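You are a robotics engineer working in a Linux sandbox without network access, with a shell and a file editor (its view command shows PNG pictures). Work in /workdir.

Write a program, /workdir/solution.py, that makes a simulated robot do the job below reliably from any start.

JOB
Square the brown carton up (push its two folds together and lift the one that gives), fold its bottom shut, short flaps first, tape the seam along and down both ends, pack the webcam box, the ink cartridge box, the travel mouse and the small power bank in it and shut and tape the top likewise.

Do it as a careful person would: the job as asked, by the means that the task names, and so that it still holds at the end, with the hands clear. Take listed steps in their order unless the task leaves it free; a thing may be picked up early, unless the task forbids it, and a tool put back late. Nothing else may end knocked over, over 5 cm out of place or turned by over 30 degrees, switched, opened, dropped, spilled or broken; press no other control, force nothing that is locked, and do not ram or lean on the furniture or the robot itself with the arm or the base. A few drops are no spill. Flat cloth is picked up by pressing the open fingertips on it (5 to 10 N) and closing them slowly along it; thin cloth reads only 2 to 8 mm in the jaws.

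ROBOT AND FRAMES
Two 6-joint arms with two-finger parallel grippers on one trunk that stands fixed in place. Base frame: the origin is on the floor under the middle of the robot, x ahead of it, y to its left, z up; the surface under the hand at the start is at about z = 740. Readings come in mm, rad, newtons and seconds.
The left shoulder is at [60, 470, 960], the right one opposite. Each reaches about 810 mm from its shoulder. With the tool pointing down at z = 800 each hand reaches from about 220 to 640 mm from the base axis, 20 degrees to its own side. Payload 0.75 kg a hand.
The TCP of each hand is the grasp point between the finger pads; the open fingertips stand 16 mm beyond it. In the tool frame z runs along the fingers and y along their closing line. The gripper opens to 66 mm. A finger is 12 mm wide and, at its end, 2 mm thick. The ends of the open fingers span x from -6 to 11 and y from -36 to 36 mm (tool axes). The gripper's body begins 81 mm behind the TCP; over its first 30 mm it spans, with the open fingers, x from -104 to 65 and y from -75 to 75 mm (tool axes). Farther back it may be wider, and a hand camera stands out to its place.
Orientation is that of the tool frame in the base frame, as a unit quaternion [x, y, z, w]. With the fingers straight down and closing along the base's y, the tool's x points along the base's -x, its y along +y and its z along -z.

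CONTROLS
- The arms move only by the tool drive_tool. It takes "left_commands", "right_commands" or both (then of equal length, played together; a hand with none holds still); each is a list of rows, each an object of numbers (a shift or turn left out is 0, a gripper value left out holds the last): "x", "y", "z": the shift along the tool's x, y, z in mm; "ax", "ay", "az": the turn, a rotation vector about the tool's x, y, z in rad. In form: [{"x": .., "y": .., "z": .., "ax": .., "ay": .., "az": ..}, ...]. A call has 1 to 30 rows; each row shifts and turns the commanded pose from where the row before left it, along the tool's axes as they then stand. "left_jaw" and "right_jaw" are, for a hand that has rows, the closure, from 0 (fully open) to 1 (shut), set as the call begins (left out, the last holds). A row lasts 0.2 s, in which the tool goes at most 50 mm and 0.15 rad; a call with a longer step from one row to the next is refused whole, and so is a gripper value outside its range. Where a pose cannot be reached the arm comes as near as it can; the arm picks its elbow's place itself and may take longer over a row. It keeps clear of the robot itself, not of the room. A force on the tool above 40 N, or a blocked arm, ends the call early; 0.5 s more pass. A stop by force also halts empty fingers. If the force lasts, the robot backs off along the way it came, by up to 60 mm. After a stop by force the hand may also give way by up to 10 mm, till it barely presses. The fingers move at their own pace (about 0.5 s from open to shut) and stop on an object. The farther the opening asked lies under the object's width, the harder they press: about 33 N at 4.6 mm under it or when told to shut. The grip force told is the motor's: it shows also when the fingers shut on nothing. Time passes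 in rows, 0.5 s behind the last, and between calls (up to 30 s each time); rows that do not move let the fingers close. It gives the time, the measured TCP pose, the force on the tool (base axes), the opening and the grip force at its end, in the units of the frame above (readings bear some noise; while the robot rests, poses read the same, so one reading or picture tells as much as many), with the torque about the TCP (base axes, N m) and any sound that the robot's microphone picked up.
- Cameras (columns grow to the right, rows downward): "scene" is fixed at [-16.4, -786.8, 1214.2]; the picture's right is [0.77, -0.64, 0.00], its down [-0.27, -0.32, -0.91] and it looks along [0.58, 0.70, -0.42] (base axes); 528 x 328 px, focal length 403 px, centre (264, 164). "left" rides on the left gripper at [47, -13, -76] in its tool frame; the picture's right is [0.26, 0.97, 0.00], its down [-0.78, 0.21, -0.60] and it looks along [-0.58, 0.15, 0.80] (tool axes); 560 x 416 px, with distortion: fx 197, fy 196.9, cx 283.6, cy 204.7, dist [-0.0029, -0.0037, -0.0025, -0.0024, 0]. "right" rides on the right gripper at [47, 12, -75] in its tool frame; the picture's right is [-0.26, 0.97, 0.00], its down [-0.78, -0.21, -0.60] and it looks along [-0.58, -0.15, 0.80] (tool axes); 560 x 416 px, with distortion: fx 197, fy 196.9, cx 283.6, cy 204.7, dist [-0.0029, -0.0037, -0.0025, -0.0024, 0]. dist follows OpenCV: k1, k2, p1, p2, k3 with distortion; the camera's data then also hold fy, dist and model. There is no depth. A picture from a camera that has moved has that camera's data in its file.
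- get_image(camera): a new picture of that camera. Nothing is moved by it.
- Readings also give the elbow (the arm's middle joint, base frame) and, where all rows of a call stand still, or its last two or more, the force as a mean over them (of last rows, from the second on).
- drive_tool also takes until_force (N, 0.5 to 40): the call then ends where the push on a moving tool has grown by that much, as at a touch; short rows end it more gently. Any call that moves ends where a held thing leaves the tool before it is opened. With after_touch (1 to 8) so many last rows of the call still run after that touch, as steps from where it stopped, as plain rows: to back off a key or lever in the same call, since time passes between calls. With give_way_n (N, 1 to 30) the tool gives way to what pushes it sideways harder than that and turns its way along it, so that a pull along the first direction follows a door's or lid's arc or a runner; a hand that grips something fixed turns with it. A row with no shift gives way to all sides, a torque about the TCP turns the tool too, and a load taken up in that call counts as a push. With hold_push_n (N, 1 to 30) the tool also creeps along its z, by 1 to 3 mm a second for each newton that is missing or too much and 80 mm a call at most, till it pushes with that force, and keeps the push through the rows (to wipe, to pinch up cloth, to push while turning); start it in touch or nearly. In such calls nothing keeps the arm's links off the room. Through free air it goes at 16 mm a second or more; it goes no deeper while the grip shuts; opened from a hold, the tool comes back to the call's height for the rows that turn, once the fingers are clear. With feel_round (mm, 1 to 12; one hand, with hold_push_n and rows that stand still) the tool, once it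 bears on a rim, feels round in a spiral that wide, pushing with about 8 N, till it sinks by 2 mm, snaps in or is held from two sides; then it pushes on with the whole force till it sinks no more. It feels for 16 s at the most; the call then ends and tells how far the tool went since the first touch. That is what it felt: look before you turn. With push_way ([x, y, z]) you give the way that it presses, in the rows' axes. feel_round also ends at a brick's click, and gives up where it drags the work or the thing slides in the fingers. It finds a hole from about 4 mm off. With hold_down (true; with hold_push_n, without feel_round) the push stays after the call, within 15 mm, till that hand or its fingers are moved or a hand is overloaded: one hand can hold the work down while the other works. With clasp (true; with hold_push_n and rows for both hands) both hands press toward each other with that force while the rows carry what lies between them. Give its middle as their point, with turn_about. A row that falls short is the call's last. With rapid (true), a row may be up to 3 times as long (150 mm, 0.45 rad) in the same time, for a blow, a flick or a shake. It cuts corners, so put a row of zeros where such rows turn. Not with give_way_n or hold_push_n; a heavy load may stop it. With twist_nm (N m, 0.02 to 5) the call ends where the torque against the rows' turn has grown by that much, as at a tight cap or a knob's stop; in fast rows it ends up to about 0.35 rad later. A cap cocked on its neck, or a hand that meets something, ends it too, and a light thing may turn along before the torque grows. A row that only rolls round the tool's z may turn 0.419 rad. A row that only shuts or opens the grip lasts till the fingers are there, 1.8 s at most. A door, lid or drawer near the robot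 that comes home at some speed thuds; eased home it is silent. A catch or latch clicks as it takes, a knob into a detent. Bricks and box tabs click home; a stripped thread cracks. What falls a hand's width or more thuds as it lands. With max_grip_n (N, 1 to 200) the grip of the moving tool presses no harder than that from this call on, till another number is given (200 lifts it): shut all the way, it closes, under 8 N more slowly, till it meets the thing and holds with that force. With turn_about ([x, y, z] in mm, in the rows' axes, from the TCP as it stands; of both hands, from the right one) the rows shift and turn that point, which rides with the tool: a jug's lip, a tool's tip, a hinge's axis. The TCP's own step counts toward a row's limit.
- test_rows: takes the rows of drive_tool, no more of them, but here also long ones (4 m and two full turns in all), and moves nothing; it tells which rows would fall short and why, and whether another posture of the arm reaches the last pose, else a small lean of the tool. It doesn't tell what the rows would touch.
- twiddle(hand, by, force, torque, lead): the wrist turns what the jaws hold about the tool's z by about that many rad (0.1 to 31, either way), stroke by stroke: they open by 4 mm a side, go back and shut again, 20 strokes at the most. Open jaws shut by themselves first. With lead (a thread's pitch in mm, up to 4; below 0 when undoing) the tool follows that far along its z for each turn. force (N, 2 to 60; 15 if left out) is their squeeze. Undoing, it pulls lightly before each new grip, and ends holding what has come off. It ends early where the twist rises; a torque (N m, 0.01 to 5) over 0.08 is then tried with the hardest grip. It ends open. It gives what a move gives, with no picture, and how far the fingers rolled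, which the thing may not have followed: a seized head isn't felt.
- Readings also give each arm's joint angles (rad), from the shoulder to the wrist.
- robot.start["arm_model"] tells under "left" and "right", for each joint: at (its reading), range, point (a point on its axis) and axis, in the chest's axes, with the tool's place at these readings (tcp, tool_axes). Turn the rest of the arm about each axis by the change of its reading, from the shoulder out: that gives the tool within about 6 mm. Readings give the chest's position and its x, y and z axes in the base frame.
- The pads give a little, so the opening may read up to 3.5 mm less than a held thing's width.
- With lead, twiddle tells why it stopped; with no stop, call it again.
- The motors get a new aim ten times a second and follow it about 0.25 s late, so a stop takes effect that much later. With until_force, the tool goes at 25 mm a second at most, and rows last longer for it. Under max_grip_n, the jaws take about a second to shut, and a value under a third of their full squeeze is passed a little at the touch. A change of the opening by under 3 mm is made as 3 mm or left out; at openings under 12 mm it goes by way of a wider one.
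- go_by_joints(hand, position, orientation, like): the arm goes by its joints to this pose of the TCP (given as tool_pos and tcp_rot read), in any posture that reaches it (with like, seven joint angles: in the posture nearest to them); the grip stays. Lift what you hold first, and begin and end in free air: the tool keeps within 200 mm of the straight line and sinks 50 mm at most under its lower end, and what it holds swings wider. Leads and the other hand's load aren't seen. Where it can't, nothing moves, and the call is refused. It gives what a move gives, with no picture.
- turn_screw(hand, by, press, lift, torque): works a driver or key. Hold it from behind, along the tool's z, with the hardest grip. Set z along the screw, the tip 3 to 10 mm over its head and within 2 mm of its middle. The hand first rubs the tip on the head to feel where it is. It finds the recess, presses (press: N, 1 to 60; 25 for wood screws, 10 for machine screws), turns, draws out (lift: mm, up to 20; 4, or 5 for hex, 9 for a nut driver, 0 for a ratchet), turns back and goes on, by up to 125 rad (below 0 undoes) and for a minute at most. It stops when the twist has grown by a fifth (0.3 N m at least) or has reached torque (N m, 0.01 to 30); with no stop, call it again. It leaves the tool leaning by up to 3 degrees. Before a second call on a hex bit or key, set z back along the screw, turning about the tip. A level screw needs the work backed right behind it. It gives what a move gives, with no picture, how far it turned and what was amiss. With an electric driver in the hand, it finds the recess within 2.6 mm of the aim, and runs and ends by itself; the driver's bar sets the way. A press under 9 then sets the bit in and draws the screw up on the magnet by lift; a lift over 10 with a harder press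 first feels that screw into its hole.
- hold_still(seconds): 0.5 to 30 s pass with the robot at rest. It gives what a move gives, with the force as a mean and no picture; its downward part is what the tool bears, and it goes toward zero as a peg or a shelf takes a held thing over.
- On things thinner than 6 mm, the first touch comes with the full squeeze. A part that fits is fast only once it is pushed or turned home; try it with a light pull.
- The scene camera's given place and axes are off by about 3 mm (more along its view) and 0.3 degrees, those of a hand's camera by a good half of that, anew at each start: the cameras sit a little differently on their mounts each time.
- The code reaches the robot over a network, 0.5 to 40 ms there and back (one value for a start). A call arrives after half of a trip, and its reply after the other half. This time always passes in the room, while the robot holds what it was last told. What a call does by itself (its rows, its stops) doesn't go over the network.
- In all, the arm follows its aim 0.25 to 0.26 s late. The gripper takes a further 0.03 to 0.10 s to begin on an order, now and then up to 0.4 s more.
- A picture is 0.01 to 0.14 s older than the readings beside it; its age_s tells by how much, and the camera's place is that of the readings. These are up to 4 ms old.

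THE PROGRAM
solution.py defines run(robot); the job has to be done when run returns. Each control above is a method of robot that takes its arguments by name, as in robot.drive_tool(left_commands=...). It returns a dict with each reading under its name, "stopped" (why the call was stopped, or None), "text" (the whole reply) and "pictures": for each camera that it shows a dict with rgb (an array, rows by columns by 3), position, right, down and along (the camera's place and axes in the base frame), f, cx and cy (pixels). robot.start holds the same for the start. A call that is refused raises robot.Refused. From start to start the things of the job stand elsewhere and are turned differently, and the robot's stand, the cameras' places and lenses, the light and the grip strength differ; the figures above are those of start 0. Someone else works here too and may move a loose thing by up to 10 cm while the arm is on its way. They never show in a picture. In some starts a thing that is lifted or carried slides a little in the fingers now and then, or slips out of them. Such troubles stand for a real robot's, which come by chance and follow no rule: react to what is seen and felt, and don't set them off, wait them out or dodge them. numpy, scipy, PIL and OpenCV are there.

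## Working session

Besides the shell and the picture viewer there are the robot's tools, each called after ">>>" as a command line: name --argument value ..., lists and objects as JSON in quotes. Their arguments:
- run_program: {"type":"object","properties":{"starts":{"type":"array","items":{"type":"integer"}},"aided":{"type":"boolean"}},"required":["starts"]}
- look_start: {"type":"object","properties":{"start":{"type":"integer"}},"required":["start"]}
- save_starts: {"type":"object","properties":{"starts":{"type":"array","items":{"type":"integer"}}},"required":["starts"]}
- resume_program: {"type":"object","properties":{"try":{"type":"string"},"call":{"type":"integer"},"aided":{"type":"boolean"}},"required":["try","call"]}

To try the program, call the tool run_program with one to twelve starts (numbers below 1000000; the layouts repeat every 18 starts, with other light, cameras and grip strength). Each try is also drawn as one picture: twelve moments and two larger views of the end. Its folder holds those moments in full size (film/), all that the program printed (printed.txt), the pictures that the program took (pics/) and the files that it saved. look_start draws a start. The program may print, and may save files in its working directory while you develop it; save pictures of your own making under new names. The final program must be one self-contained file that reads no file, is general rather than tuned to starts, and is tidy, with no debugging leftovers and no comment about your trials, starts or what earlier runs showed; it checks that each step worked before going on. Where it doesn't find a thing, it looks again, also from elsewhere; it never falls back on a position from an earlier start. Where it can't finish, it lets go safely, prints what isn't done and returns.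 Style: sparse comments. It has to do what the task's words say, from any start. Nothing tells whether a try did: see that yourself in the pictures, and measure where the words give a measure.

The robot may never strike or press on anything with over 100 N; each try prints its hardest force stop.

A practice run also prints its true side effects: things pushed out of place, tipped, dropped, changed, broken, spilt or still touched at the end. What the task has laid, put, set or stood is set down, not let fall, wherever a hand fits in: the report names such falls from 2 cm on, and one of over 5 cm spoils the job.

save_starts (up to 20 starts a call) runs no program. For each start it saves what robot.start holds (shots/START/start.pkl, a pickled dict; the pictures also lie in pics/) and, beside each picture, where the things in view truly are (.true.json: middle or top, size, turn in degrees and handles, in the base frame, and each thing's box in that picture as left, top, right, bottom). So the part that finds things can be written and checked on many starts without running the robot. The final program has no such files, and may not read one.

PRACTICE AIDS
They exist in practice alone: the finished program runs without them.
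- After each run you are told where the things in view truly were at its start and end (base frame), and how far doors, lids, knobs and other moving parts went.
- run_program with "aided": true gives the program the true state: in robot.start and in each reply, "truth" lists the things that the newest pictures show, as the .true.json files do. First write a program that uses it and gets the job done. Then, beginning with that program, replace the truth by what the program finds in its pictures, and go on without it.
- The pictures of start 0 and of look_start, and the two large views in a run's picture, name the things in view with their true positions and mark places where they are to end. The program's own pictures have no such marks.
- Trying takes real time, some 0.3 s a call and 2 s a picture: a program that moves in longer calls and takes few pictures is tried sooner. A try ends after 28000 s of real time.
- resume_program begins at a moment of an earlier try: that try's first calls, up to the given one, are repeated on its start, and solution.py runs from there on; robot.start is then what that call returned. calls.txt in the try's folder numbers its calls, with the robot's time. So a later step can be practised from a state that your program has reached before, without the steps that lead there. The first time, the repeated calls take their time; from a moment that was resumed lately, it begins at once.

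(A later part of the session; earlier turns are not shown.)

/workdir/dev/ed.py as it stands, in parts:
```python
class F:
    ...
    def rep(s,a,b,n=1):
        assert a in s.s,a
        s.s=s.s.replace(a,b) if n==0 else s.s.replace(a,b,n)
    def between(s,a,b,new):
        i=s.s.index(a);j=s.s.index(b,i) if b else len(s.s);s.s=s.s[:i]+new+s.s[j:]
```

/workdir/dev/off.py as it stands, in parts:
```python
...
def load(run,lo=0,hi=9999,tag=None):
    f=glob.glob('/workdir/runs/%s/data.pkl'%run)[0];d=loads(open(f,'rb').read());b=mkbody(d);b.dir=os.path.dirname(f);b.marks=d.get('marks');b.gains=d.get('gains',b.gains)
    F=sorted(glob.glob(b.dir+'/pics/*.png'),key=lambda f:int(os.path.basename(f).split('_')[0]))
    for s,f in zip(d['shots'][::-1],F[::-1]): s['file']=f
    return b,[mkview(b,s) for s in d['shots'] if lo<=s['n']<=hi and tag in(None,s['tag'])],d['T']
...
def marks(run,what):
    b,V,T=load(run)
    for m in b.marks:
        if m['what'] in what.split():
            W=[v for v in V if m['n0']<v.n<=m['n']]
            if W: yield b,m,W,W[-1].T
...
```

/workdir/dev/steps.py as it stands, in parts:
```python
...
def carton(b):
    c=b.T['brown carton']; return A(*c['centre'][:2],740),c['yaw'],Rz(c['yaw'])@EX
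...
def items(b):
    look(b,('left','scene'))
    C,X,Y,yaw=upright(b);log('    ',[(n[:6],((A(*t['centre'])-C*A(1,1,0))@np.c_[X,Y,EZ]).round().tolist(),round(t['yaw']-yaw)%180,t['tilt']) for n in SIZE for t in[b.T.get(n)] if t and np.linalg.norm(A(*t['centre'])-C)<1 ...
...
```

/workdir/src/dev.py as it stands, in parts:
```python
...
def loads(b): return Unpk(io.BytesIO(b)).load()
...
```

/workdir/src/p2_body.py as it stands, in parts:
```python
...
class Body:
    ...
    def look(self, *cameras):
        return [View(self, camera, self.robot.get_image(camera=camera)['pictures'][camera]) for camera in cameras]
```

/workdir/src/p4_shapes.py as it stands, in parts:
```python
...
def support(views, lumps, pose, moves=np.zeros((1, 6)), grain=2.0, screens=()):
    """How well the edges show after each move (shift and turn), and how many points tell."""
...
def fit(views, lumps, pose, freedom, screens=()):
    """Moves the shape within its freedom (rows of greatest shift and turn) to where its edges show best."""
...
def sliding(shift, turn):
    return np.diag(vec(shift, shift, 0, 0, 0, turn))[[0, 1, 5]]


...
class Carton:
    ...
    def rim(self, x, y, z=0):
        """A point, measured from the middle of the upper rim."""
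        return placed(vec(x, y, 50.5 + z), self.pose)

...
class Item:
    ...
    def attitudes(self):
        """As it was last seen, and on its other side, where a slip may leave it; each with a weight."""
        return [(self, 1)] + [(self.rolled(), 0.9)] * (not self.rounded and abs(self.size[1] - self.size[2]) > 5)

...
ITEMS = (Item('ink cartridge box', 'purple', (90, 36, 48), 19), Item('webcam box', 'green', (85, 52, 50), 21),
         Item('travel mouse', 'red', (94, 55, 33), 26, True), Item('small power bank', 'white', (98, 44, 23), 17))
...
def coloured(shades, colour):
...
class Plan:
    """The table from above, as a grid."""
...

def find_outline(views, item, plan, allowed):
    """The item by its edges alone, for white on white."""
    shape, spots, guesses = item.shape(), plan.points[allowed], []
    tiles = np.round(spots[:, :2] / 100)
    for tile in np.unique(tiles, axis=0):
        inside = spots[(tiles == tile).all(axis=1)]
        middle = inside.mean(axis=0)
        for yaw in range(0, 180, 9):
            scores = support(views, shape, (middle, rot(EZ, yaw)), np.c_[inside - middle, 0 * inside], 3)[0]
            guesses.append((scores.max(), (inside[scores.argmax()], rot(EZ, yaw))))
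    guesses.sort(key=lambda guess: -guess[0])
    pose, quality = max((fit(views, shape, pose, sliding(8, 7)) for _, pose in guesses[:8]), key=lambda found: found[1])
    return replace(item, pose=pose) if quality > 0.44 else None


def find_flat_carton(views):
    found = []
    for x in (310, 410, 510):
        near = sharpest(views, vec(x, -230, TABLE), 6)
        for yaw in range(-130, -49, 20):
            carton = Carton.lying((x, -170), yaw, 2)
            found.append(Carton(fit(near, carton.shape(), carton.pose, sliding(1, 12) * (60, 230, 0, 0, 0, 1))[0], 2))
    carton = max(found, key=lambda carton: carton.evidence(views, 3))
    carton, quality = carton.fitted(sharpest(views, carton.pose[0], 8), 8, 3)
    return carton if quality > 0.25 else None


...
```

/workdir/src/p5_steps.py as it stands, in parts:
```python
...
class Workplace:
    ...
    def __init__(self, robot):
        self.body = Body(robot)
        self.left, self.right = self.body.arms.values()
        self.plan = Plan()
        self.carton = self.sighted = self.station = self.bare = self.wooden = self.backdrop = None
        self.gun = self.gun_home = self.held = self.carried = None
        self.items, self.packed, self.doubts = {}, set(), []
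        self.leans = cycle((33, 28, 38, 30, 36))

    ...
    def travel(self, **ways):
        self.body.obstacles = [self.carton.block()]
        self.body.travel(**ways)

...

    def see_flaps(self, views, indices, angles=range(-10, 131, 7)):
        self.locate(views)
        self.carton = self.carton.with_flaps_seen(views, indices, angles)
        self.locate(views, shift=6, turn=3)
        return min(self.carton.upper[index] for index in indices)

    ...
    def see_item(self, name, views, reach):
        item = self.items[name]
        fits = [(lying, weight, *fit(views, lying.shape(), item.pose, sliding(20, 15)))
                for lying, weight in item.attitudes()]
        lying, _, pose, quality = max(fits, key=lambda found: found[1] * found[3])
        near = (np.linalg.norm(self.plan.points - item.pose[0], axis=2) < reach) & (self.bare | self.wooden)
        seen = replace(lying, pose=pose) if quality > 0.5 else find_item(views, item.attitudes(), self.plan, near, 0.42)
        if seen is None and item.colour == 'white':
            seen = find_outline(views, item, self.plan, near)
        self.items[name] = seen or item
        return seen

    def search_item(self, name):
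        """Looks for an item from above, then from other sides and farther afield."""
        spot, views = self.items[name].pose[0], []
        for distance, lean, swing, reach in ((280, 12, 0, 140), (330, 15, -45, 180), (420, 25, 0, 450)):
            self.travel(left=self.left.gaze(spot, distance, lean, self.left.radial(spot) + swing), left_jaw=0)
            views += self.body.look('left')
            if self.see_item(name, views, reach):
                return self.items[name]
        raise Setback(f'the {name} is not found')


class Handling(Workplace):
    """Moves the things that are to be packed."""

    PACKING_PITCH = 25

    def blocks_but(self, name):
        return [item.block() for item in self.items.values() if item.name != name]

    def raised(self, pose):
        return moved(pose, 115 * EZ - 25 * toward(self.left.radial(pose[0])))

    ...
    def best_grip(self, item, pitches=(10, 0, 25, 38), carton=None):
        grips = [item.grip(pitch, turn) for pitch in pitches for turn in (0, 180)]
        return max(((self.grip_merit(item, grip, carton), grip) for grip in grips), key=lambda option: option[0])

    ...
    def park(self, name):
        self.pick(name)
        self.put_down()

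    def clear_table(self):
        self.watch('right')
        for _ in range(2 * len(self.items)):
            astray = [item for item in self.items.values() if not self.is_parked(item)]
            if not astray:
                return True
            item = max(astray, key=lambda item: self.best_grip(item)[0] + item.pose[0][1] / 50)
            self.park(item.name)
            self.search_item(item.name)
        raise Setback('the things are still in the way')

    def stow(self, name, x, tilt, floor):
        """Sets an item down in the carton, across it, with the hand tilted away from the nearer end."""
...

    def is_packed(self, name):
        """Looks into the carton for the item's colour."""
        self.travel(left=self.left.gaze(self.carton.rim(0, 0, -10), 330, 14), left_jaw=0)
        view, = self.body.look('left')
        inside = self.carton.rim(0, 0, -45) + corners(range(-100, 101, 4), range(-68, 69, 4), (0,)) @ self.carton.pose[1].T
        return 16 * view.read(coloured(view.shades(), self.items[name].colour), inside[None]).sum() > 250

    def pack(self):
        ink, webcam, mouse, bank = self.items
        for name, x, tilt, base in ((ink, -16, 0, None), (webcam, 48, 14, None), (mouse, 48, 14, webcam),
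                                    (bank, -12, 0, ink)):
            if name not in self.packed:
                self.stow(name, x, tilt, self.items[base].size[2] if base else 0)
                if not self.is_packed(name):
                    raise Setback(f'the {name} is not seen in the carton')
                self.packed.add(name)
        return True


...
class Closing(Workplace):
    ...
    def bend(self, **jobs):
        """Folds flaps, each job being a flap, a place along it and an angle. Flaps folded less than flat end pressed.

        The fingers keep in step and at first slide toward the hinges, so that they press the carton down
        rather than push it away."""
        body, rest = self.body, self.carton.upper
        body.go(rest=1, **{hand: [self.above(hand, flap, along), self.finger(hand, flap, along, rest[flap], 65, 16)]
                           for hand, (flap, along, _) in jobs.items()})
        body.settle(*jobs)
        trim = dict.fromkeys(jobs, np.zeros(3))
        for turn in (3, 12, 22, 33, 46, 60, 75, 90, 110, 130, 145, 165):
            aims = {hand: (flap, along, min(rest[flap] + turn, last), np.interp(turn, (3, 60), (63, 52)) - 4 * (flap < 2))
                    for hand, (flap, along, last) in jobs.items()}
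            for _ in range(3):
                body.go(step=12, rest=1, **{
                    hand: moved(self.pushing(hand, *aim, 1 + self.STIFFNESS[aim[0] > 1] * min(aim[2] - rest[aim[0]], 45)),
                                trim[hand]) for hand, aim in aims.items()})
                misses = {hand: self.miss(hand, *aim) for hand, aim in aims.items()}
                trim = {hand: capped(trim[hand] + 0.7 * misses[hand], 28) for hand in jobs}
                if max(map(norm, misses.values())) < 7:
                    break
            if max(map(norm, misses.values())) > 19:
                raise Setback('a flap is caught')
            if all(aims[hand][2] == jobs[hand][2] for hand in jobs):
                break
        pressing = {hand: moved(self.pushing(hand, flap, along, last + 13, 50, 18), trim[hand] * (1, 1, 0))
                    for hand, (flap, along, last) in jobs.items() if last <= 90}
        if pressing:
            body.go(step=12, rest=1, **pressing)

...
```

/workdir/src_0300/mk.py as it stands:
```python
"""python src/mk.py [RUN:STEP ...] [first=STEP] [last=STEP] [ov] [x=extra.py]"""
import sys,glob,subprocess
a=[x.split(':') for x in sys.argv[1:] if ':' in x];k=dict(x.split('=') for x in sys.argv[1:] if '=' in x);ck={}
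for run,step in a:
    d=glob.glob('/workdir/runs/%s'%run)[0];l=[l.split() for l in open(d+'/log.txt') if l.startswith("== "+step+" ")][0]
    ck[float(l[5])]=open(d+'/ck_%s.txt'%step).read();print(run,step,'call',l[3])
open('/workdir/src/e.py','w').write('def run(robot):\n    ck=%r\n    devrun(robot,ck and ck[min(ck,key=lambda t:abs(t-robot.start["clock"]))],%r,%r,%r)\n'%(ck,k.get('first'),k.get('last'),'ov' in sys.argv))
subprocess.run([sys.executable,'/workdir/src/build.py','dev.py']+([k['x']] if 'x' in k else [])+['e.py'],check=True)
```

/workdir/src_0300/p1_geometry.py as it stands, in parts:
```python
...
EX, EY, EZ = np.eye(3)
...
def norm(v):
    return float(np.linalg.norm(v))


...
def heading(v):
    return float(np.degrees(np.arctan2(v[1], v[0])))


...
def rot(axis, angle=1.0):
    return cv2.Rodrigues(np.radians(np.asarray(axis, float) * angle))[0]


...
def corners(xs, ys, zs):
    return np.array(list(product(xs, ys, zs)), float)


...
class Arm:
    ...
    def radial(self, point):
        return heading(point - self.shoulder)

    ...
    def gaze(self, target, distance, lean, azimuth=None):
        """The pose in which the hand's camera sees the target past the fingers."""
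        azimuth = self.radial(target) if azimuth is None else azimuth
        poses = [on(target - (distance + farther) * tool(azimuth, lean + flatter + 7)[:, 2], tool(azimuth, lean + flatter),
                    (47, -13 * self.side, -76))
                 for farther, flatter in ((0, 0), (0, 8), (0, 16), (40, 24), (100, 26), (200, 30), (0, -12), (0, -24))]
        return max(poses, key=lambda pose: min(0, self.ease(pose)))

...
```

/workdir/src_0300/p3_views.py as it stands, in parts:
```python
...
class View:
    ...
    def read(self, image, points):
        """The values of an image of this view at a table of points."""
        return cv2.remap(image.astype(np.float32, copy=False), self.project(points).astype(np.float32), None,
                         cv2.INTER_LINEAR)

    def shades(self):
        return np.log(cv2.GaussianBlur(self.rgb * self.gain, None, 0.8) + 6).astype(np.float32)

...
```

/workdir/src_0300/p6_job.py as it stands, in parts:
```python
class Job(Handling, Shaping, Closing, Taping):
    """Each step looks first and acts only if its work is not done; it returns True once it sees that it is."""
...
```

```bash
cd /workdir; cat src/p1_geometry.py; cat src/dev.py
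```

```text
"""Makes up a flat carton, tapes its bottom, packs four things into it and tapes its top."""
from contextlib import suppress
from dataclasses import dataclass, replace
from itertools import combinations, cycle, product

import cv2
import numpy as np
from scipy.spatial import ConvexHull, KDTree
from scipy.spatial.transform import Rotation

EX, EY, EZ = np.eye(3)
HANDS = ('left', 'right')
TABLE = 740.0


class Setback(Exception):
    """A step went wrong and may be tried again."""


# ---------------------------------------------------------------- geometry
# Lengths are mm and angles degrees. A pose is a pair (position, rotation matrix).

def vec(*values):
    return np.array(values, float)


def norm(v):
    return float(np.linalg.norm(v))


def unit(v):
    return v / (np.linalg.norm(v, axis=-1, keepdims=True) + 1e-12)


def capped(v, length):
    return v * min(1, length / (norm(v) + 1e-12))


def sin(angle):
    return np.sin(np.radians(angle))


def cos(angle):
    return np.cos(np.radians(angle))


def wrap(angle, period=360):
    return (angle + period / 2) % period - period / 2


def heading(v):
    return float(np.degrees(np.arctan2(v[1], v[0])))


def toward(azimuth):
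    return vec(cos(azimuth), sin(azimuth), 0)


def rot(axis, angle=1.0):
    return cv2.Rodrigues(np.radians(np.asarray(axis, float) * angle))[0]


def turn_between(a, b):
    return np.degrees(Rotation.from_matrix(b @ a.T).as_rotvec())


def blend(a, b, share):
    return a[0] + share * (b[0] - a[0]), rot(turn_between(a[1], b[1]), share) @ a[1]


def moved(pose, shift):
    return pose[0] + shift, pose[1]


def placed(points, pose):
    return pose[0] + points @ pose[1].T


def joined(outer, inner):
    return placed(inner[0], outer), outer[1] @ inner[1]


def inverse(pose):
    return -pose[0] @ pose[1], pose[1].T


def frame(z, y):
    z = unit(z)
    y = unit(y - z * (y @ z))
    return np.c_[np.cross(y, z), y, z]


def tool(azimuth, lean=0, roll=0):
    """Fingers leaning from straight down toward the azimuth."""
    return rot(EZ, azimuth) @ rot(EY, 180 - lean) @ rot(EZ, roll)


TIP, FRONT_OF_TIP, BACK_OF_TIP = (3, 0, 16), (-4, 0, 16), (9, 0, 16)


def on(point, rotation, spot=TIP):
    """The pose that brings a spot of the tool to the point."""
    return point - rotation @ vec(*spot), rotation


def corners(xs, ys, zs):
    return np.array(list(product(xs, ys, zs)), float)


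def hand_parts(opening):
    """The gripper as convex lumps in the tool frame."""
    gap = opening / 2
    fingers = [np.r_[corners((-4, 10), (gap, gap + 2), (16,)), corners((-26, 26), (gap, gap + 26), (-43, -72))]
               * (1, side, 1) for side in (1, -1)]
    return fingers + [corners((-30, 30), (-75, 75), (-72, -98)), corners((40, 62), (-22, 22), (-72, -95)),
                      corners((-118, -70), (-21, 21), (-100, -143)), corners((-35, 35), (-35, 35), (-98, -220))]


HAND_POINTS = vec(*(a + share * (b - a) for part in hand_parts(66) for a, b in combinations(part, 2)
                    for share in (0, 0.33, 0.67, 1)))


def room(points, blocks):
    """How far the points keep from blocks, each a pose and half sizes."""
    return min([(np.abs(placed(points, inverse(pose))) - half).max(axis=1).min() for pose, half in blocks] + [999])


class Arm:
    LOW = vec(-172, -100, 30, -172, 4, -172)
    HIGH = vec(172, 68, 170, 172, 124, 172)
    STIFFNESS = vec(66, 280, 280, 70, 200, 10)
    UPPER, LOWER, HAND, CRANK = 305.9, 300.0, 200.0, 11.23

    def __init__(self, name):
        self.side = 1 if name == 'left' else -1
        self.shoulder = vec(60, 470 * self.side, 960)
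        self.offsets = np.zeros(6)
        self.mount = np.zeros(6)

    def chain(self, q):
        """Joint axes, points on them and the tool's pose."""
        upper = rot(EZ, -self.side * q[0])
        lower = upper @ rot(EY, q[1] + q[2])
        rolled = lower @ rot(EZ, -self.side * q[3])
        hand = rolled @ rot(EY, q[4]) @ rot(EZ, -self.side * q[5])
        elbow = self.shoulder + self.UPPER * upper @ rot(EY, q[1] + self.CRANK)[:, 2]
        wrist = elbow + self.LOWER * lower[:, 2]
        axes = [-self.side * EZ, upper[:, 1], upper[:, 1], -self.side * lower[:, 2], rolled[:, 1],
                -self.side * hand[:, 2]]
        points = [self.shoulder, self.shoulder, elbow, wrist, wrist, wrist]
        return np.array(axes), np.array(points), (wrist + self.HAND * hand[:, 2], hand)

    def pose(self, q):
        return self.chain(q)[2]

    def stretch(self, pose):
        return norm(pose[0] - self.HAND * pose[1][:, 2] - self.shoulder)

    def solve(self, pose):
        wrist = pose[0] - self.HAND * pose[1][:, 2] - self.shoulder
        bend = np.arccos(np.clip((wrist @ wrist - self.UPPER ** 2 - self.LOWER ** 2)
                                 / (2 * self.UPPER * self.LOWER), -1, 1))
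        slope = (np.arctan2(norm(wrist[:2]), wrist[2])
                 - np.arctan2(self.LOWER * np.sin(bend), self.UPPER + self.LOWER * np.cos(bend)))
        slope, bend = np.degrees([slope, bend])
        m = (rot(EZ, heading(wrist)) @ rot(EY, slope + bend)).T @ pose[1]
        return vec(-self.side * heading(wrist), slope - self.CRANK, bend + self.CRANK,
                   -self.side * heading(m[:, 2]), np.degrees(np.arccos(np.clip(m[2, 2], -1, 1))),
                   -self.side * heading((-m[2, 0], m[2, 1])))

    def allows(self, q):
        return bool((q > self.LOW).all() and (q < self.HIGH).all())

    def within_reach(self, pose):
        """The pose, drawn in a little if the arm would be overstretched."""
        for _ in range(20):
            q = self.solve(pose)
            if q[1] < self.HIGH[1] - 1 and q[2] > self.LOW[2] + 2:
                break
            pose = moved(pose, 2 * unit(self.shoulder - pose[0] + self.HAND * pose[1][:, 2]))
        return pose

    def ease(self, pose):
        """Above zero where the arm holds the pose well clear of its limits."""
        q = self.solve(pose)
        return min(575 - self.stretch(pose), 3 * (64 - q[1]), 2 * (160 - q[2]), 2 * (160 - abs(q[3])), 3 * (q[4] - 15),
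                   2 * (162 - abs(q[5])))

    def radial(self, point):
        return heading(point - self.shoulder)

    def touching(self, point):
        """Shut fingers on a point, as upright as the reach lets them be."""
        return max((on(point, tool(self.radial(point), lean), BACK_OF_TIP) for lean in range(15, 51, 5)),
                   key=lambda pose: min(15, self.ease(pose)))

    def gaze(self, target, distance, lean, azimuth=None):
        """The pose in which the hand's camera sees the target past the fingers."""
        azimuth = self.radial(target) if azimuth is None else azimuth
        poses = [on(target - (distance + farther) * tool(azimuth, lean + flatter + 7)[:, 2], tool(azimuth, lean + flatter),
                    (47, -13 * self.side, -76))
                 for farther, flatter in ((0, 0), (0, 8), (0, 16), (40, 24), (100, 26), (200, 30), (0, -12), (0, -24))]
        return max(poses, key=lambda pose: min(0, self.ease(pose)))

    def carry(self, pose, q, change):
        """Where something fixed to the tool gets to when the joints change."""
        before, after = self.pose(q), self.pose(q + change)
        turn = after[1] @ before[1].T
        return after[0] + turn @ (pose[0] - before[0]), turn @ pose[1]

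    def bearing(self, pose, force, point):
        """The command under which the soft arm, held at the pose, pushes on the point with the force."""
        q = self.solve(pose)
        axes, points, _ = self.chain(q)
        torques = np.cross(axes, point - points) @ force / 1000
        return self.carry(pose, q, np.degrees(torques / self.STIFFNESS))


import pickle, time, zlib, base64, traceback, io
class Pk(pickle.Pickler):
    def persistent_id(s,o): return (type(o).__name__,o.__dict__) if type(o).__name__ in('Arm','Carton','Item') else None
class Unpk(pickle.Unpickler):
    def persistent_load(s,p): o=object.__new__(globals()[p[0]]);o.__dict__.update(p[1]);return o
def dumps(o): f=io.BytesIO();Pk(f).dump(o);return f.getvalue()
def loads(b): return Unpk(io.BytesIO(b)).load()
np.set_printoptions(precision=1, suppress=True, linewidth=220)
def log(*a):
    with open('log.txt','a') as f: print(*a,file=f)
class Spy:
    def __init__(s,r,n=0): s.r=r;s.start=r.start;s.n=s.n0=n;s.T={};s.shots=[];s.last={k:v for k,v in r.start.items() if k not in('pictures','truth')};s.note(r.start)
    def note(s,r):
        for t in r.get('truth') or []: s.T[t['name'].replace('brown carton ','')]=dict(t,n=s.n)
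    def fresh(s): return {k:v for k,v in s.T.items() if v['n']>s.n0}
    def __getattr__(s,k):
        if k=='Refused': return s.r.Refused
        def call(**kw):
            s.n+=1;r=getattr(s.r,k)(**kw)
            if k=='get_image':
                s.note(r);p=dict(r['pictures'][kw['camera']]);del p['rgb']
                s.shots.append(dict(n=s.n,n0=s.n0,camera=kw['camera'],pic=p,reply=s.last,T=s.fresh(),tag=TAG[0]))
            else:
                s.n0=s.n;s.last={k:v for k,v in r.items() if k not in('pictures','truth')}
                ex=[l for l in r['text'].split('\n') if 'stopped in' in l or 'out of reach' in l or 'heard' in l or 'left the' in l]
                if [e for e in ex if e.replace(',rip','')!='heard: rip'] or r['stopped']: log('   !!',s.n,r['clock'],(r['stopped'] or '')[:90],[e[:100] for e in ex if 'stopped in' not in e])
            return r
        return call
TAG=['']
class Halt(BaseException): pass
def true_carton(T,guess):
    sh=T.get('right wall',T.get('left wall',{'now':guess.shear}))['now'];s=75*cos(sh);h=75*sin(sh)
    M={'front':(-s,h+1.5,50.5),'back':(s,-h-1.5,50.5),'left':(-111.5,0,47),'right':(111.5,0,47)};P=[];Q=[];A=[]
    for n,m in M.items():
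        for e,k in(('top',1),('bottom',-1)):
            t=T.get('%s %s flap'%(n,e))
            if t: P.append(vec(*m)*(1,1,k));Q.append(t['pivot']);A.append(t['now'])
    if len(P)<3: return None
    P=np.array(P);Q=np.array(Q);R=Rotation.align_vectors(Q-Q.mean(0),P-P.mean(0))[0].as_matrix();C=Q.mean(0)-R@P.mean(0)
    S=max((np.diag(vec(*d)) for d in((1,1,1),(-1,-1,1),(1,-1,-1),(-1,1,-1))),key=lambda S:np.trace(guess.pose[1].T@R@S))
    up,lo=list(guess.upper),list(guess.lower)
    for p,a in zip(P@S,A):
        i=(0 if p[0]<0 else 1) if abs(p[0])>100 else (2 if p[1]>0 else 3)
        (up if p[2]>0 else lo)[i]=a
    return Carton((C,R@S),sh if S[2,2]>0 else 180-sh,tuple(up),tuple(lo))
def show(c): return 'none' if c is None else '%s yaw %.1f tilt %.0f sh %.0f up %s lo %s'%(c.pose[0],c.yaw,min(np.degrees(np.arccos(np.clip(np.abs(c.pose[1][2]),0,1)))),c.shear,np.round(c.upper).astype(int).tolist(),np.round(c.lower).astype(int).tolist())
def true_roller(T,hand):
    g=T.get('blue tape gun')
    if not g: return None
    h=vec(*g['handles'][0]);d=unit(vec(*g['centre'])-h);v0=-hand[1][:,1]
    p=unit(v0-d*(v0@d));k=np.arctan2(17.5,95.25);u=d*np.cos(k)-p*np.sin(k);v=p*np.cos(k)+d*np.sin(k)
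    return h,np.c_[u,v,np.cross(u,v)]
_fit=fit;QUAL=[0]
def fit(*a,**k):
    r=_fit(*a,**k);QUAL[0]=r[1];return r
class Dev(Job):
    OVERRIDE=False;depth=0
    def say(s,*a): r=s.body.robot;log('  %d %.0fs'%(r.n,r.last['clock']),*a)
    def mark(s,what,**k):
        r=s.body.robot;s.marks.append(dict(n=r.n,n0=r.n0,what=what,tag=TAG[0],carton=s.carton,**k))
    def checked(s,what,f,views,*a,**k):
        if s.depth: return f(views,*a,**k)
        s.depth=1;err=None;t=time.process_time();s.mark(what,args=a,kw=k)
        try: out=f(views,*a,**k)
        except Setback as e: err=e
        finally: s.depth=0
        c=s.carton;tr=true_carton(s.body.robot.fresh(),c)
        s.say(what,'q %.2f cpu %.1f'%(QUAL[0],time.process_time()-t),err or '',show(c))
        if tr:
            d=c.pose[0]-tr.pose[0];dy=wrap(c.yaw-tr.yaw);fl=max([abs(c.upper[i]-tr.upper[i]) for i in a[0]]) if what=='flaps' else 0
            bad=err or norm(d[:2])>10 or abs(dy)>4 or fl>10 or (what=='shear' and abs(c.shear-tr.shear)>6)
            log('        BAD err',d,'%.1f'%dy,'true',show(tr)) if bad else log('            err',d[:2],'%.1f'%dy,*(('sh %.0f'%tr.shear,np.round(tr.upper)) if what!='locate' else ()))
            if bad and s.OVERRIDE and norm(turn_between(tr.pose[1],rot(EZ,tr.yaw-c.yaw)@c.pose[1]))<12:
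                s.carton=replace(tr,pose=(tr.pose[0],rot(EZ,tr.yaw-c.yaw)@c.pose[1]),upper=tr.upper if what=='flaps' else c.upper,lower=c.lower)
                return {'locate':s.carton,'shear':tr.shear}.get(what) or min(tr.upper[i] for i in a[0])
        if err: raise err
        return out
    def locate(s,*a,**k): return s.checked('locate',super().locate,*a,**k)
    def see_shear(s,*a,**k): return s.checked('shear',super().see_shear,*a,**k)
    def see_flaps(s,*a,**k): return s.checked('flaps',super().see_flaps,*a,**k)
    def peek(s,what):
        s.body.robot.get_image(camera='scene');s.say(what,'true',show(true_carton(s.body.robot.fresh(),s.carton)),'F',s.body.reply['left_force'],s.body.reply['right_force'])
    def see_item(s,name,views,reach):
        s.mark('item',item=s.items[name],reach=reach);t=time.process_time();it=super().see_item(name,views,reach);tr=s.body.robot.fresh().get(name)
        s.say('item',name[:6],reach,'cpu %.1f'%(time.process_time()-t),it and (it.pose[0][:2].round().tolist(),round(heading(it.pose[1][:,0]))),
              tr and it and ('err',(it.pose[0]-tr['centre'])[:2].round().tolist(),round(wrap(heading(it.pose[1][:,0])-tr['yaw']-90*(tr['size'][0]<tr['size'][1]),180)),tr['tilt']) or tr and tr['centre'])
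        return it
    def still_there(s,item,views,sure):
        s.mark('still',item=item);ok=super().still_there(item,views,sure);tr=s.body.robot.fresh().get(item.name)
        s.say('still',ok,'q %.2f'%QUAL[0],tr and (item.pose[0]-tr['centre'])[:2]);return ok
    def is_packed(s,name):
        ok=super().is_packed(name);s.mark('packed',item=s.items[name]);T=s.body.robot.fresh();t=T.get(name);c=true_carton(T,s.carton) or s.carton
        s.say('packed',name[:6],ok,t and ((placed(vec(*t['centre']),inverse(c.pose))+50.5*EZ).round().tolist(),t['tilt']));return True
    def tape_cover(s,views):
        s.mark('tape');r=super().tape_cover(views);s.say('tape',r);return r
    def see_gun(s):
        super().see_gun();t=s.body.robot.fresh().get('blue tape gun');s.say('gun at',s.gun[0][:2],round(heading(s.gun[1][:,0])),'true',t and t['handles'][0])
    def gunerr(s):
        h=s.body.pose('right');g=true_roller(s.body.robot.fresh(),h)
        if g:
            c=true_carton(s.body.robot.fresh(),s.carton) or s.carton;X,Y,_=c.pose[1].T;u=g[1][:,0];t=joined(inverse(h),g)
            log('        err true',placed(placed(ROLLER,g),inverse(c.pose)).round()-50*EZ,'box',(s.carton.pose[0]-c.pose[0])[:2].round(),round(s.carton.yaw-c.yaw,1))
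            return t
    def see_gun_in_hand(s,views,span):
        s.mark('gun',held=s.held,span=span);m=s.roller();p=s.pivot_of(s.held);r=super().see_gun_in_hand(views,span);s.held=h=r or s.held;g=joined(s.body.pose('right'),h);X,Y,_=s.carton.pose[1].T;u=g[1][:,0]
        s.say('gun q %.2f'%QUAL[0],'seen',s.roller().round(),'was',m.round(),'piv %.0f/%.0f'%(p,s.pivot_of(h)),'lean %.0f side %.0f'%(np.degrees(np.arctan2(u@X,-u[2])),np.degrees(np.arcsin(u@Y))));t=s.gunerr()
        if span>20 and t: s.say('hang piv %.0f'%s.pivot_of(t),inverse(t)[0].round(),'F',s.body.reply['right_finger_force'])
        return r
    def roll(s,*a,**k):
        r=super().roll(*a,**k);s.say('roll',[np.round(x).tolist() for x in a[-1]],s.body.heard.replace('heard: ','') or '-',s.roller().round(),'op %.1f'%s.body.opening('right'))
        if PEEK and abs(a[-1][0])>120: s.body.look('scene');s.gunerr()
        return r
    def miss(s,hand,flap,along,angle,out):
        r=super().miss(hand,flap,along,angle,out);b=s.body
        if PEEK:
            if b.robot.n==b.robot.n0: b.robot.get_image(camera='scene')
            c=true_carton(b.robot.fresh(),s.carton)
            if c:
                d=placed(vec(*TIP),b.pose(hand))-c.on_flap(flap,0,0,along)
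                t='%s%d %.0f>%.0f m%.0f,%.0f r%.0f'%(hand[0],flap,angle,c.upper[flap],r@s.carton.flap_way(flap,angle+90),r@s.carton.flap_way(flap,angle),d@c.flap_way(flap,c.upper[flap]))
                if s.bn==b.robot.n: open('log.txt','a').write('        err '+t+'\n')
                else: log('   b',b.robot.n,'box',((c.pose[0]-s.carton.pose[0])@s.carton.pose[1])[:2].round().astype(int),'%.0f sh%.0f'%(c.yaw-s.carton.yaw,c.shear),t)
                s.bn=b.robot.n
        return r
    bn=0
    def checkpoint(j,n,nxt):
        r=j.body.robot;TAG[0]=n;log('==',n,'call',r.n,'clock',r.last['clock'],'real %.0f'%(time.time()-j.t0))
        if n in j.saved: return
        j.saved.add(n)
        open('ck_%s.txt'%n,'wb').write(base64.b64encode(zlib.compress(dumps(dict(n=r.n,next=nxt,job={k:v for k,v in j.__dict__.items() if k not in('body','left','right','marks','plan','OVERRIDE','saved','t0','last','leans','fails')},body={k:v for k,v in j.body.__dict__.items() if k not in('robot','reply')})))))
        j.dump()
        if n==j.last: raise Halt
    def dump(j):
        b=j.body;r=b.robot
        open('data.pkl','wb').write(dumps(dict(shots=r.shots,T=r.T,start=r.last,marks=j.marks,gains=b.gains,cal=[(a.offsets,a.mount) for a in b.arms.values()]+[b.scene_mount])))
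    def seal(j):
        j.say('straddle height %.0f'%(j.body.pose('left')[0]-j.straddling(90,0)[0])[2])
        n='seal2' if j.carton.lower[0] else 'seal';j.checkpoint(n,n);super().seal()
    def recover(j,trouble):
        tb=traceback.extract_tb(trouble.__traceback__) if isinstance(trouble,Exception) else []
        j.say('SETBACK',('' if isinstance(trouble,Setback) else 'Error '+type(trouble).__name__+' ')+str(trouble)[:80],'@',' '.join('%s:%d'%(f.name,f.lineno) for f in tb if f.name not in('complete','play','go','checked','roll'))[-110:])
        j.body.look(*CAMERAS);j.carton and log('    true',show(true_carton(j.body.robot.fresh(),j.carton)))
        j.fails+=1
        if j.fails>MAXFAIL: raise Halt
        super().recover(trouble)
PEEK=True;MAXFAIL=4
NAMES='survey clear square stand close tip stand2 pack close2 tidy'.split()
def devrun(robot,resume=None,first=None,last=None,override=False):
    st=loads(zlib.decompress(base64.b64decode(resume))) if resume and robot.start['clock']>1 else None
    r=Spy(robot,st['n'] if st else 0);j=Dev(r);j.OVERRIDE=override;j.marks=[];b=j.body;j.saved=set();j.t0=time.time();j.last=last;j.fails=0
    if st:
        j.__dict__.update(st['job']);b.__dict__.update(st['body']);j.left,j.right=b.arms.values();first=first or st['next'];j.backdrop=j.backdrop if j.backdrop is not None else np.zeros((0,3))
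        if first in('tip','stand2','pack','close2','seal2'): j.gun_home=j.gun_home or j.gun
    else: first='survey'
    try:
        if first.startswith('seal'):
            j.carton=replace(j.carton,shear=90);first=first.replace('seal','close')
            try: j.seal()
            except Setback as e: j.recover(e)
            j.saved.add(first)
        for n,(_,f) in list(zip(NAMES,j.steps()))[NAMES.index(first):]:
            j.checkpoint(n,n)
            if not j.complete(f): log('GAVE UP',n);break
        else: log('DONE',show(true_carton(r.T,j.carton)))
    except Halt: pass
    except Exception:
        log('FAILED',TAG[0],traceback.format_exc()[-700:])
    log('end call',r.n,'clock',r.last['clock'],'real %.0f'%(time.time()-j.t0));j.dump()
```

```bash
cd /workdir; sed -n '1232p;1255p' runs/082_start68/solution.py; grep -l 'passed its limit' runs/0[678]*/log.txt | while read f; do d=$(dirname $f); grep -h 'SETBACK.*passed its limit' $f | while read l; do n=$(echo $l | sed 's/.*://'); echo "$(basename $d) $(echo $l | sed 's/.*in row//; s/the force on the tool passed its limit//' | cut -c1-110) :: $(sed -n ${n}p $d/solution.py | sed 's/  */ /g' | cut -c1-90)"; done; done | tail -30
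```

```text
            self.body.go(step=15, rest=1, **{hand: [poses(share, -4)[hand] for share in (0.3, 0.55, 0.8, 1)]
            body.go(right=[finger(overlap - 8, 0), finger(overlap - 3, 18), finger(overlap, 33)], step=8, rest=3)
073_start32  3 (left hand):  at 40 N (th @ shut:1757 close:1478 close_empty:1436 fold_short_flaps:1396 bend:1375 ::  body.go(step=12, rest=1, **{hand: self.pushing(hand, *aims[hand], forces[hand]) for hand 
078_start43  8 (left hand):  at 40 N (th @ shut:1782 close:1495 close_packed:1473 fold_long_flaps:1422 bend:1409 ::  body.go(step=12, rest=1, **pressing)
082_start63  5 (right hand):  at 40 N (t @ square_up:1307 pop:1255 ::  body.go(right=[finger(overlap - 8, 0), finger(overlap - 3, 18), finger(overlap, 33)], ste
082_start68  3 (right hand):  at 40 N (t @ square_up:1306 drag:1232 ::  self.body.go(step=15, rest=1, **{hand: [poses(share, -4)[hand] for share in (0.3, 0.55, 0
082_start68  5 (right hand):  at 40 N (t @ square_up:1307 pop:1255 ::  body.go(right=[finger(overlap - 8, 0), finger(overlap - 3, 18), finger(overlap, 33)], ste
082_start68  3 (right hand):  at 45 N (t @ shut:1831 close:1514 close_packed:1487 fold_short_flaps:1431 bend:1405 settle:3 ::  self.go(rest=1, **{hand: self.goal[hand] for hand in off})
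082_start68  6 (right hand):  at 51 N (t @ shut:1831 close:1514 close_packed:1487 fold_short_flaps:1431 bend:1425 ::  body.go(step=12, rest=1, **pressing)
```

```bash
cd /workdir; export OMP_NUM_THREADS=1 OPENBLAS_NUM_THREADS=1; cat > /tmp/e.py <<'EOF'
exec(open('dev/ed.py').read())
with F('src/p1_geometry.py') as f:
    f.rep('''    """A step went wrong and may be tried again."""
''','''    """A step went wrong and may be tried again."""


class Missing(Setback):
    """An item is not seen on the table."""
''')
with F('src/p4_shapes.py') as f:
    f.between('def find_outline(','def find_flat_carton','''def find_outline(views, attitudes, plan, allowed):
    """The item by its edges alone, for white on white."""
    spots, found = plan.points[allowed], [(0.44, None)]
    tiles = np.round(spots[:, :2] / 100)
    for item, weight in attitudes:
        shape, guesses = item.shape(), []
        for tile, yaw in product(np.unique(tiles, axis=0), range(0, 180, 9)):
            inside = spots[(tiles == tile).all(axis=1)]
            middle = inside.mean(axis=0)
            scores = support(views, shape, (middle, rot(EZ, yaw)), np.c_[inside - middle, 0 * inside], 3)[0]
            guesses.append((scores.max(), (inside[scores.argmax()], rot(EZ, yaw))))
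        for _, guess in sorted(guesses, key=lambda guess: -guess[0])[:8]:
            pose, quality = fit(views, shape, guess, sliding(8, 7))
            found.append((weight * quality, replace(item, pose=pose)))
    return max(found, key=lambda result: result[0])[1]


''')
with F('src/p5_steps.py') as f:
    f.rep('''        near = (np.linalg.norm(self.plan.points - item.pose[0], axis=2) < reach) & (self.bare | self.wooden)
''','''        tops = cv2.morphologyEx((self.bare | self.wooden).astype(np.uint8), cv2.MORPH_CLOSE, np.ones((15, 15))) > 0
        near = tops & (np.linalg.norm(self.plan.points - item.pose[0], axis=2) < reach)
''')
    f.rep('find_outline(views, item, self.plan, near)','find_outline(views, item.attitudes(), self.plan, near)')
    f.between('    def search_item(self, name):','\n\nclass Handling','''    def view_of(self, spot, distance=280, lean=12, swing=0):
        self.travel(left=self.left.gaze(spot, distance, lean, self.left.radial(spot) + swing), left_jaw=0)
        return self.body.look('left')

    def search_item(self, name):
        """Looks for an item from above, then from other sides and farther afield, where a find is looked at again."""
        known, views = self.items[name], []
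        for *stand, reach in ((280, 12, 0, 140), (330, 15, -45, 180), (420, 25, 0, 300), (420, 20, 35, 450)):
            views += self.view_of(known.pose[0], *stand)
            seen = self.see_item(name, views, reach)
            if seen and (reach < 200 or self.see_item(name, self.view_of(seen.pose[0]), 60)):
                return self.items[name]
            self.items[name] = known
        raise Missing(f'the {name} is not found')
''')
    f.rep('''        for _ in range(2 * len(self.items)):
            astray =''','''        for _ in range(2 * len(self.items)):
            if self.handled:
                self.search_item(self.handled)
            astray =''')
    f.rep('''            item = max(astray, key=lambda item: self.best_grip(item)[0] + item.pose[0][1] / 50)
            self.park(item.name)
            self.search_item(item.name)
''','''            self.handled = max(astray, key=lambda item: self.best_grip(item)[0] + item.pose[0][1] / 50).name
            self.park(self.handled)
''')
    f.rep('self.gun = self.gun_home = self.held = self.carried = None','self.gun = self.gun_home = self.held = self.carried = self.handled = None')
    f.rep('''((ink, -16, 0, None), (webcam, 48, 14, None), (mouse, 48, 14, webcam),
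                                    (bank, -12, 0, ink)):
            if name not in self.packed:
                self.stow(name, x, tilt, self.items[base].size[2] if base else 0)
''','''((ink, -14, 0, None), (webcam, 49, 14, None), (mouse, 51, 14, webcam),
                                    (bank, -7, 0, ink)):
            if name not in self.packed:
                with suppress(Missing):
                    self.stow(name, x, tilt, self.items[base].size[2] if base else 0)
''')
    f.rep("angles=range(-10, 131, 7)","angles=range(-10, 103, 7)")
    f.rep('''        body, rest = self.body, self.carton.upper
''','''        body, rest = self.body, {flap: min(self.carton.upper[flap], last - 25) for flap, _, last in jobs.values()}
''')
EOF
python /tmp/e.py; cat > dev/m10.py <<'EOF'
exec(open('/workdir/dev/off.py').read())
run='082_start56';b,V,T=load(run,512,516)
st=loads(zlib.decompress(base64.b64decode(open(b.dir+'/ck_pack.txt').read())))
j=Job.__new__(Job);j.__dict__.update(st['job']);j.plan=Plan();j.body=b;n='small power bank';it=j.items[n]
for k,r in((1,140),(2,180),(3,300),(3,450)):
    j.items[n]=it;t=time.process_time();s=j.see_item(n,V[:k],r);print(k,s and (s.size,s.pose[0],heading(s.pose[1][:,0]),fit(V[:k],s.shape(),s.pose,sliding(3,3))[1]),time.process_time()-t)
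print(V[0].T[n])
EOF
python dev/m10.py
cat > dev/m11.py <<'EOF'
exec(open('/workdir/dev/off.py').read())
for f in sorted(glob.glob('/workdir/runs/%s/data.pkl'%sys.argv[1])):
    run=f.split('/')[-2];o=[]
    for b,m,W,T in marks(run,'packed'):
        c=m['carton'];v=W[-1];inside = c.rim(0, 0, -45) + corners(range(-100, 101, 4), range(-68, 69, 4), (0,)) @ c.pose[1].T
        o.append([int(16*v.read(coloured(v.shades(),i.colour),inside[None]).sum()) for i in ITEMS])
    print(run,o)
EOF
python dev/m11.py '082*'
```

```text
1 ((98, 23, 44), array([577., 296., 740.]), 18.646169631773045, np.float64(0.631598560265321)) 1.948330818
2 ((98, 23, 44), array([587.6, 299.3, 740. ]), 18.612635872641615, np.float64(0.5316195216477888)) 0.823154524
3 ((98, 23, 44), array([577.2, 296.4, 740. ]), 18.557206219312842, np.float64(0.6183575954461102)) 11.99060144
3 ((98, 23, 44), array([577.2, 296.4, 740. ]), 18.557206219312842, np.float64(0.6183575954461102)) 15.692456570000001
{'name': 'small power bank', 'centre': [578.0, 295.0, 762.0], 'size': [98.0, 44.0, 23.0], 'yaw': 19.0, 'tilt': 90, 'foot_top_z': [740.0, 784.0], 'n': 512}
082_start55 [[1758, 0, 0, 1453], [1692, 3190, 0, 3429], [1690, 413, 4459, 1469], [116, 793, 4552, 4247]]
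082_start56 [[1695, 0, 0, 1487], [1747, 3114, 0, 3415], [1814, 1006, 4084, 1504]]
082_start57 [[1837, 0, 0, 1641], [1998, 3616, 0, 3551], [1880, 1683, 4943, 1633], [241, 1503, 4872, 4531]]
082_start60 [[1912, 0, 0, 1677], [2066, 3235, 17, 3467], [2073, 0, 4316, 2136], [0, 0, 4256, 4739]]
082_start61 [[1814, 0, 0, 1454], [880, 3049, 0, 4099], [995, 659, 3944, 2417], [0, 709, 3999, 4230]]
082_start63 [[1671, 0, 0, 1769], [1528, 3109, 0, 3845], [1545, 0, 4601, 1799], [38, 14, 4545, 4864]]
082_start65 [[1649, 0, 3, 1966], [1659, 3233, 0, 3771], [1623, 516, 3050, 1901], [0, 523, 2931, 4616]]
082_start66 [[1691, 0, 0, 1426], [1833, 3320, 0, 3150], [1941, 192, 4871, 1332], [0, 154, 4742, 4438]]
082_start68 [[1542, 0, 0, 1829], [1828, 2877, 0, 3577], [1670, 19, 4436, 1897], [0, 0, 4635, 4408]]
082_start69 [[2022, 0, 0, 1217], [2057, 3502, 0, 3017], [2047, 351, 5046, 1129], [0, 220, 5005, 4246]]
082_start70 [[1432, 0, 0, 2096], [1618, 2952, 0, 4187], [1912, 0, 4537, 1877], [0, 0, 4204, 4403]]
082_start71 [[1931, 0, 0, 1855], [1767, 3326, 0, 3545], [1977, 318, 4243, 1847], [0, 955, 4151, 4398]]
```

```bash
cd /workdir; export OMP_NUM_THREADS=1 OPENBLAS_NUM_THREADS=1; (python dev/m11.py '080*'; python dev/m11.py '07[6-9]*') 2>&1 | grep -v '\[\]' | sed 's/\[\[\([0-9]*\),[^]]*\], \[[0-9]*, \([0-9]*\),[^]]*\], \[[0-9]*, [0-9]*, \([0-9]*\), \([0-9]*\)\], \[.* \([0-9]*\)\]\]/\1 \2 \3 (\4) \5/'
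```

```text
080_start55 1643 3183 4518 (1342) 3913
080_start58 1871 3647 4475 (1613) 4442
080_start62 1211 2822 4117 (2435) 4293
080_start64 1610 3135 4448 (1649) 4360
080_start66 1630 3229 4885 (1623) 4415
080_start69 2176 3425 5021 (1040) 4374
```

```bash
cd /workdir; export OMP_NUM_THREADS=1 OPENBLAS_NUM_THREADS=1; cat > /tmp/e.py <<'EOF'
exec(open('dev/ed.py').read())
with F('src/p5_steps.py') as f:
    f.between('    def is_packed(self, name):','    def pack(self):','''    def is_packed(self, name):
        """Looks into the carton for the item's colour. It takes more of white, since labels are white too."""
        carton, colour = self.carton, self.items[name].colour
        view, = self.view_of(carton.rim(0, 0, -10), 330, 14)
        inside = carton.rim(0, 0, -45) + corners(range(-100, 101, 4), range(-68, 69, 4), (0,)) @ carton.pose[1].T
        return 16 * view.read(coloured(view.shades(), colour), inside[None]).sum() > (3000 if colour == 'white' else 400)

''')
with F('src/dev.py') as f:
    f.rep("t['tilt']));return True","t['tilt']));return ok")
    f.rep("MAXFAIL=4","MAXFAIL=7")
    f.rep("j.left,j.right=b.arms.values();first","j.left,j.right=b.arms.values();j.handled=None;first")
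EOF
python /tmp/e.py; python dev/smoke.py 2>&1 | tail -3; python src/mk.py 082_start56:pack
```

```text
    true [ 445.1 -229.5  746.2] yaw -78.0 tilt 1 sh 2 up [0, 0, 0, 0] lo [0, 0, 0, 0]
end call 136 clock 30.1 real 68

082_start56 pack call 432
```

>>> resume_program --try "082_start56" --call 432 --aided true

```text
start 56: the program ran to its end; ended at 1091 s after 354 calls; force stops 4, the hardest at 40 N; side effects: none; picture: runs/083_start56/film.png
truly, at the start (base frame, mm): webcam box middle [545.0, 74.0, 765.0], turned -62.0 degrees; brown carton inside top [436.0, -98.0, 818.0], turned -105.0 degrees; ink cartridge box middle [310.0, -6.0, 764.0], turned -108.0 degrees; travel mouse middle [412.0, 89.0, 756.0], turned -114.0 degrees; small power bank middle [632.0, 205.0, 751.0], turned 37.0 degrees; brown carton back bottom flap middle [354.0, -231.0, 751.0], turned to 0.0 degrees (shut 90.0, open 0.0); brown carton front bottom flap middle [394.0, -86.0, 742.0], turned to 0.0 degrees (shut 90.0, open 0.0); brown carton left bottom flap middle [407.0, -53.0, 748.0], turned to 0.0 degrees (shut 90.0, open 0.0); brown carton back wall middle [440.0, -254.0, 751.0], turned to 178.0 degrees (shut 90.0, open 0.0); brown carton left wall middle [489.0, -76.0, 748.0], turned to 2.0 degrees (shut 90.0, open 0.0); brown carton back top flap middle [525.0, -278.0, 751.0], turned to 0.0 degrees (shut 90.0, open 0.0); brown carton front top flap middle [565.0, -133.0, 742.0], turned to 0.0 degrees (shut 90.0, open 0.0); brown carton left top flap middle [571.0, -98.0, 748.0], turned to 0.0 degrees (shut 90.0, open 0.0)
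truly, at the end (base frame, mm): brown carton middle [352.0, 78.0, 793.0], turned -29.0 degrees; webcam box middle [357.0, -41.0, 772.0], turned 58.0 degrees; brown carton inside top [315.0, 10.0, 748.0], turned -29.0 degrees; ink cartridge box middle [294.0, -5.0, 768.0], turned 62.0 degrees; travel mouse middle [359.0, -44.0, 814.0], turned -25.0 degrees; small power bank middle [483.0, 43.0, 762.0], turned -39.0 degrees; folded red t-shirt middle [470.0, 570.0, 771.0], turned -89.0 degrees; blue tape gun middle [485.0, -558.0, 769.0], turned 18.0 degrees; brown carton front top flap middle [352.0, 77.0, 882.0], turned to 1.1 degrees (shut 90.0, open 0.0); folded cream t-shirt middle [473.0, 574.0, 750.0], turned -91.0 degrees; brown carton back top flap middle [279.0, -67.0, 880.0], turned to -11.6 degrees (shut 90.0, open 0.0); brown carton left top flap middle [237.0, 53.0, 872.0], turned to 32.3 degrees (shut 90.0, open 0.0); brown carton right top flap middle [416.0, -45.0, 878.0], turned to -1.2 degrees (shut 90.0, open 0.0); brown carton left wall middle [219.0, 62.0, 793.0], turned to 88.0 degrees (shut 90.0, open 0.0)
truly, parts that move: brown carton back bottom flap turns from 90 (shut) to 0 (open) degrees: 0 at the start, -13.2 to 90.3 on the way, 89.8 at the end; brown carton front bottom flap turns from 90 (shut) to 0 (open) degrees: 0 at the start, -2.5 to 90.3 on the way, 89.9 at the end; brown carton left bottom flap turns from 90 (shut) to 0 (open) degrees: 0 at the start, 0 to 149.9 on the way, 89.7 at the end; brown carton back wall turns from 90 (shut) to 0 (open) degrees: 178 at the start, 45 to 178 on the way, 92 at the end; brown carton left wall turns from 90 (shut) to 0 (open) degrees: 2 at the start, 2 to 135 on the way, 88 at the end;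 brown carton back top flap turns from 90 (shut) to 0 (open) degrees: 0 at the start, -26.9 to 2.5 on the way, -11.6 at the end; brown carton front top flap turns from 90 (shut) to 0 (open) degrees: 0 at the start, -0.5 to 3.9 on the way, 1.1 at the end; brown carton left top flap turns from 90 (shut) to 0 (open) degrees: 0 at the start, 0 to 65.7 on the way, 32.3 at the end
Setback: the small power bank could not be gripped
Setback: the small power bank could not be gripped
Setback: stopped in row 6 (left hand): the force on the tool passed its limit at 40 N (the readings are from after the stop); the commanded pose is now the measured one
Setback: stopped in row 8 (left hand): the force on the tool passed its limit at 40 N (the readings are from after the stop); the commanded pose is now the measured one
Setback: stopped in row 6 (left hand): the force on the tool passed its limit at 40 N (the readings are from after the stop); the commanded pose is now the measured one
Setback: stopped in row 3 (left hand): the force on the tool passed its limit at 40 N (the readings are from after the stop); the commanded pose is now the measured one
Setback: the carton is not as expected
```

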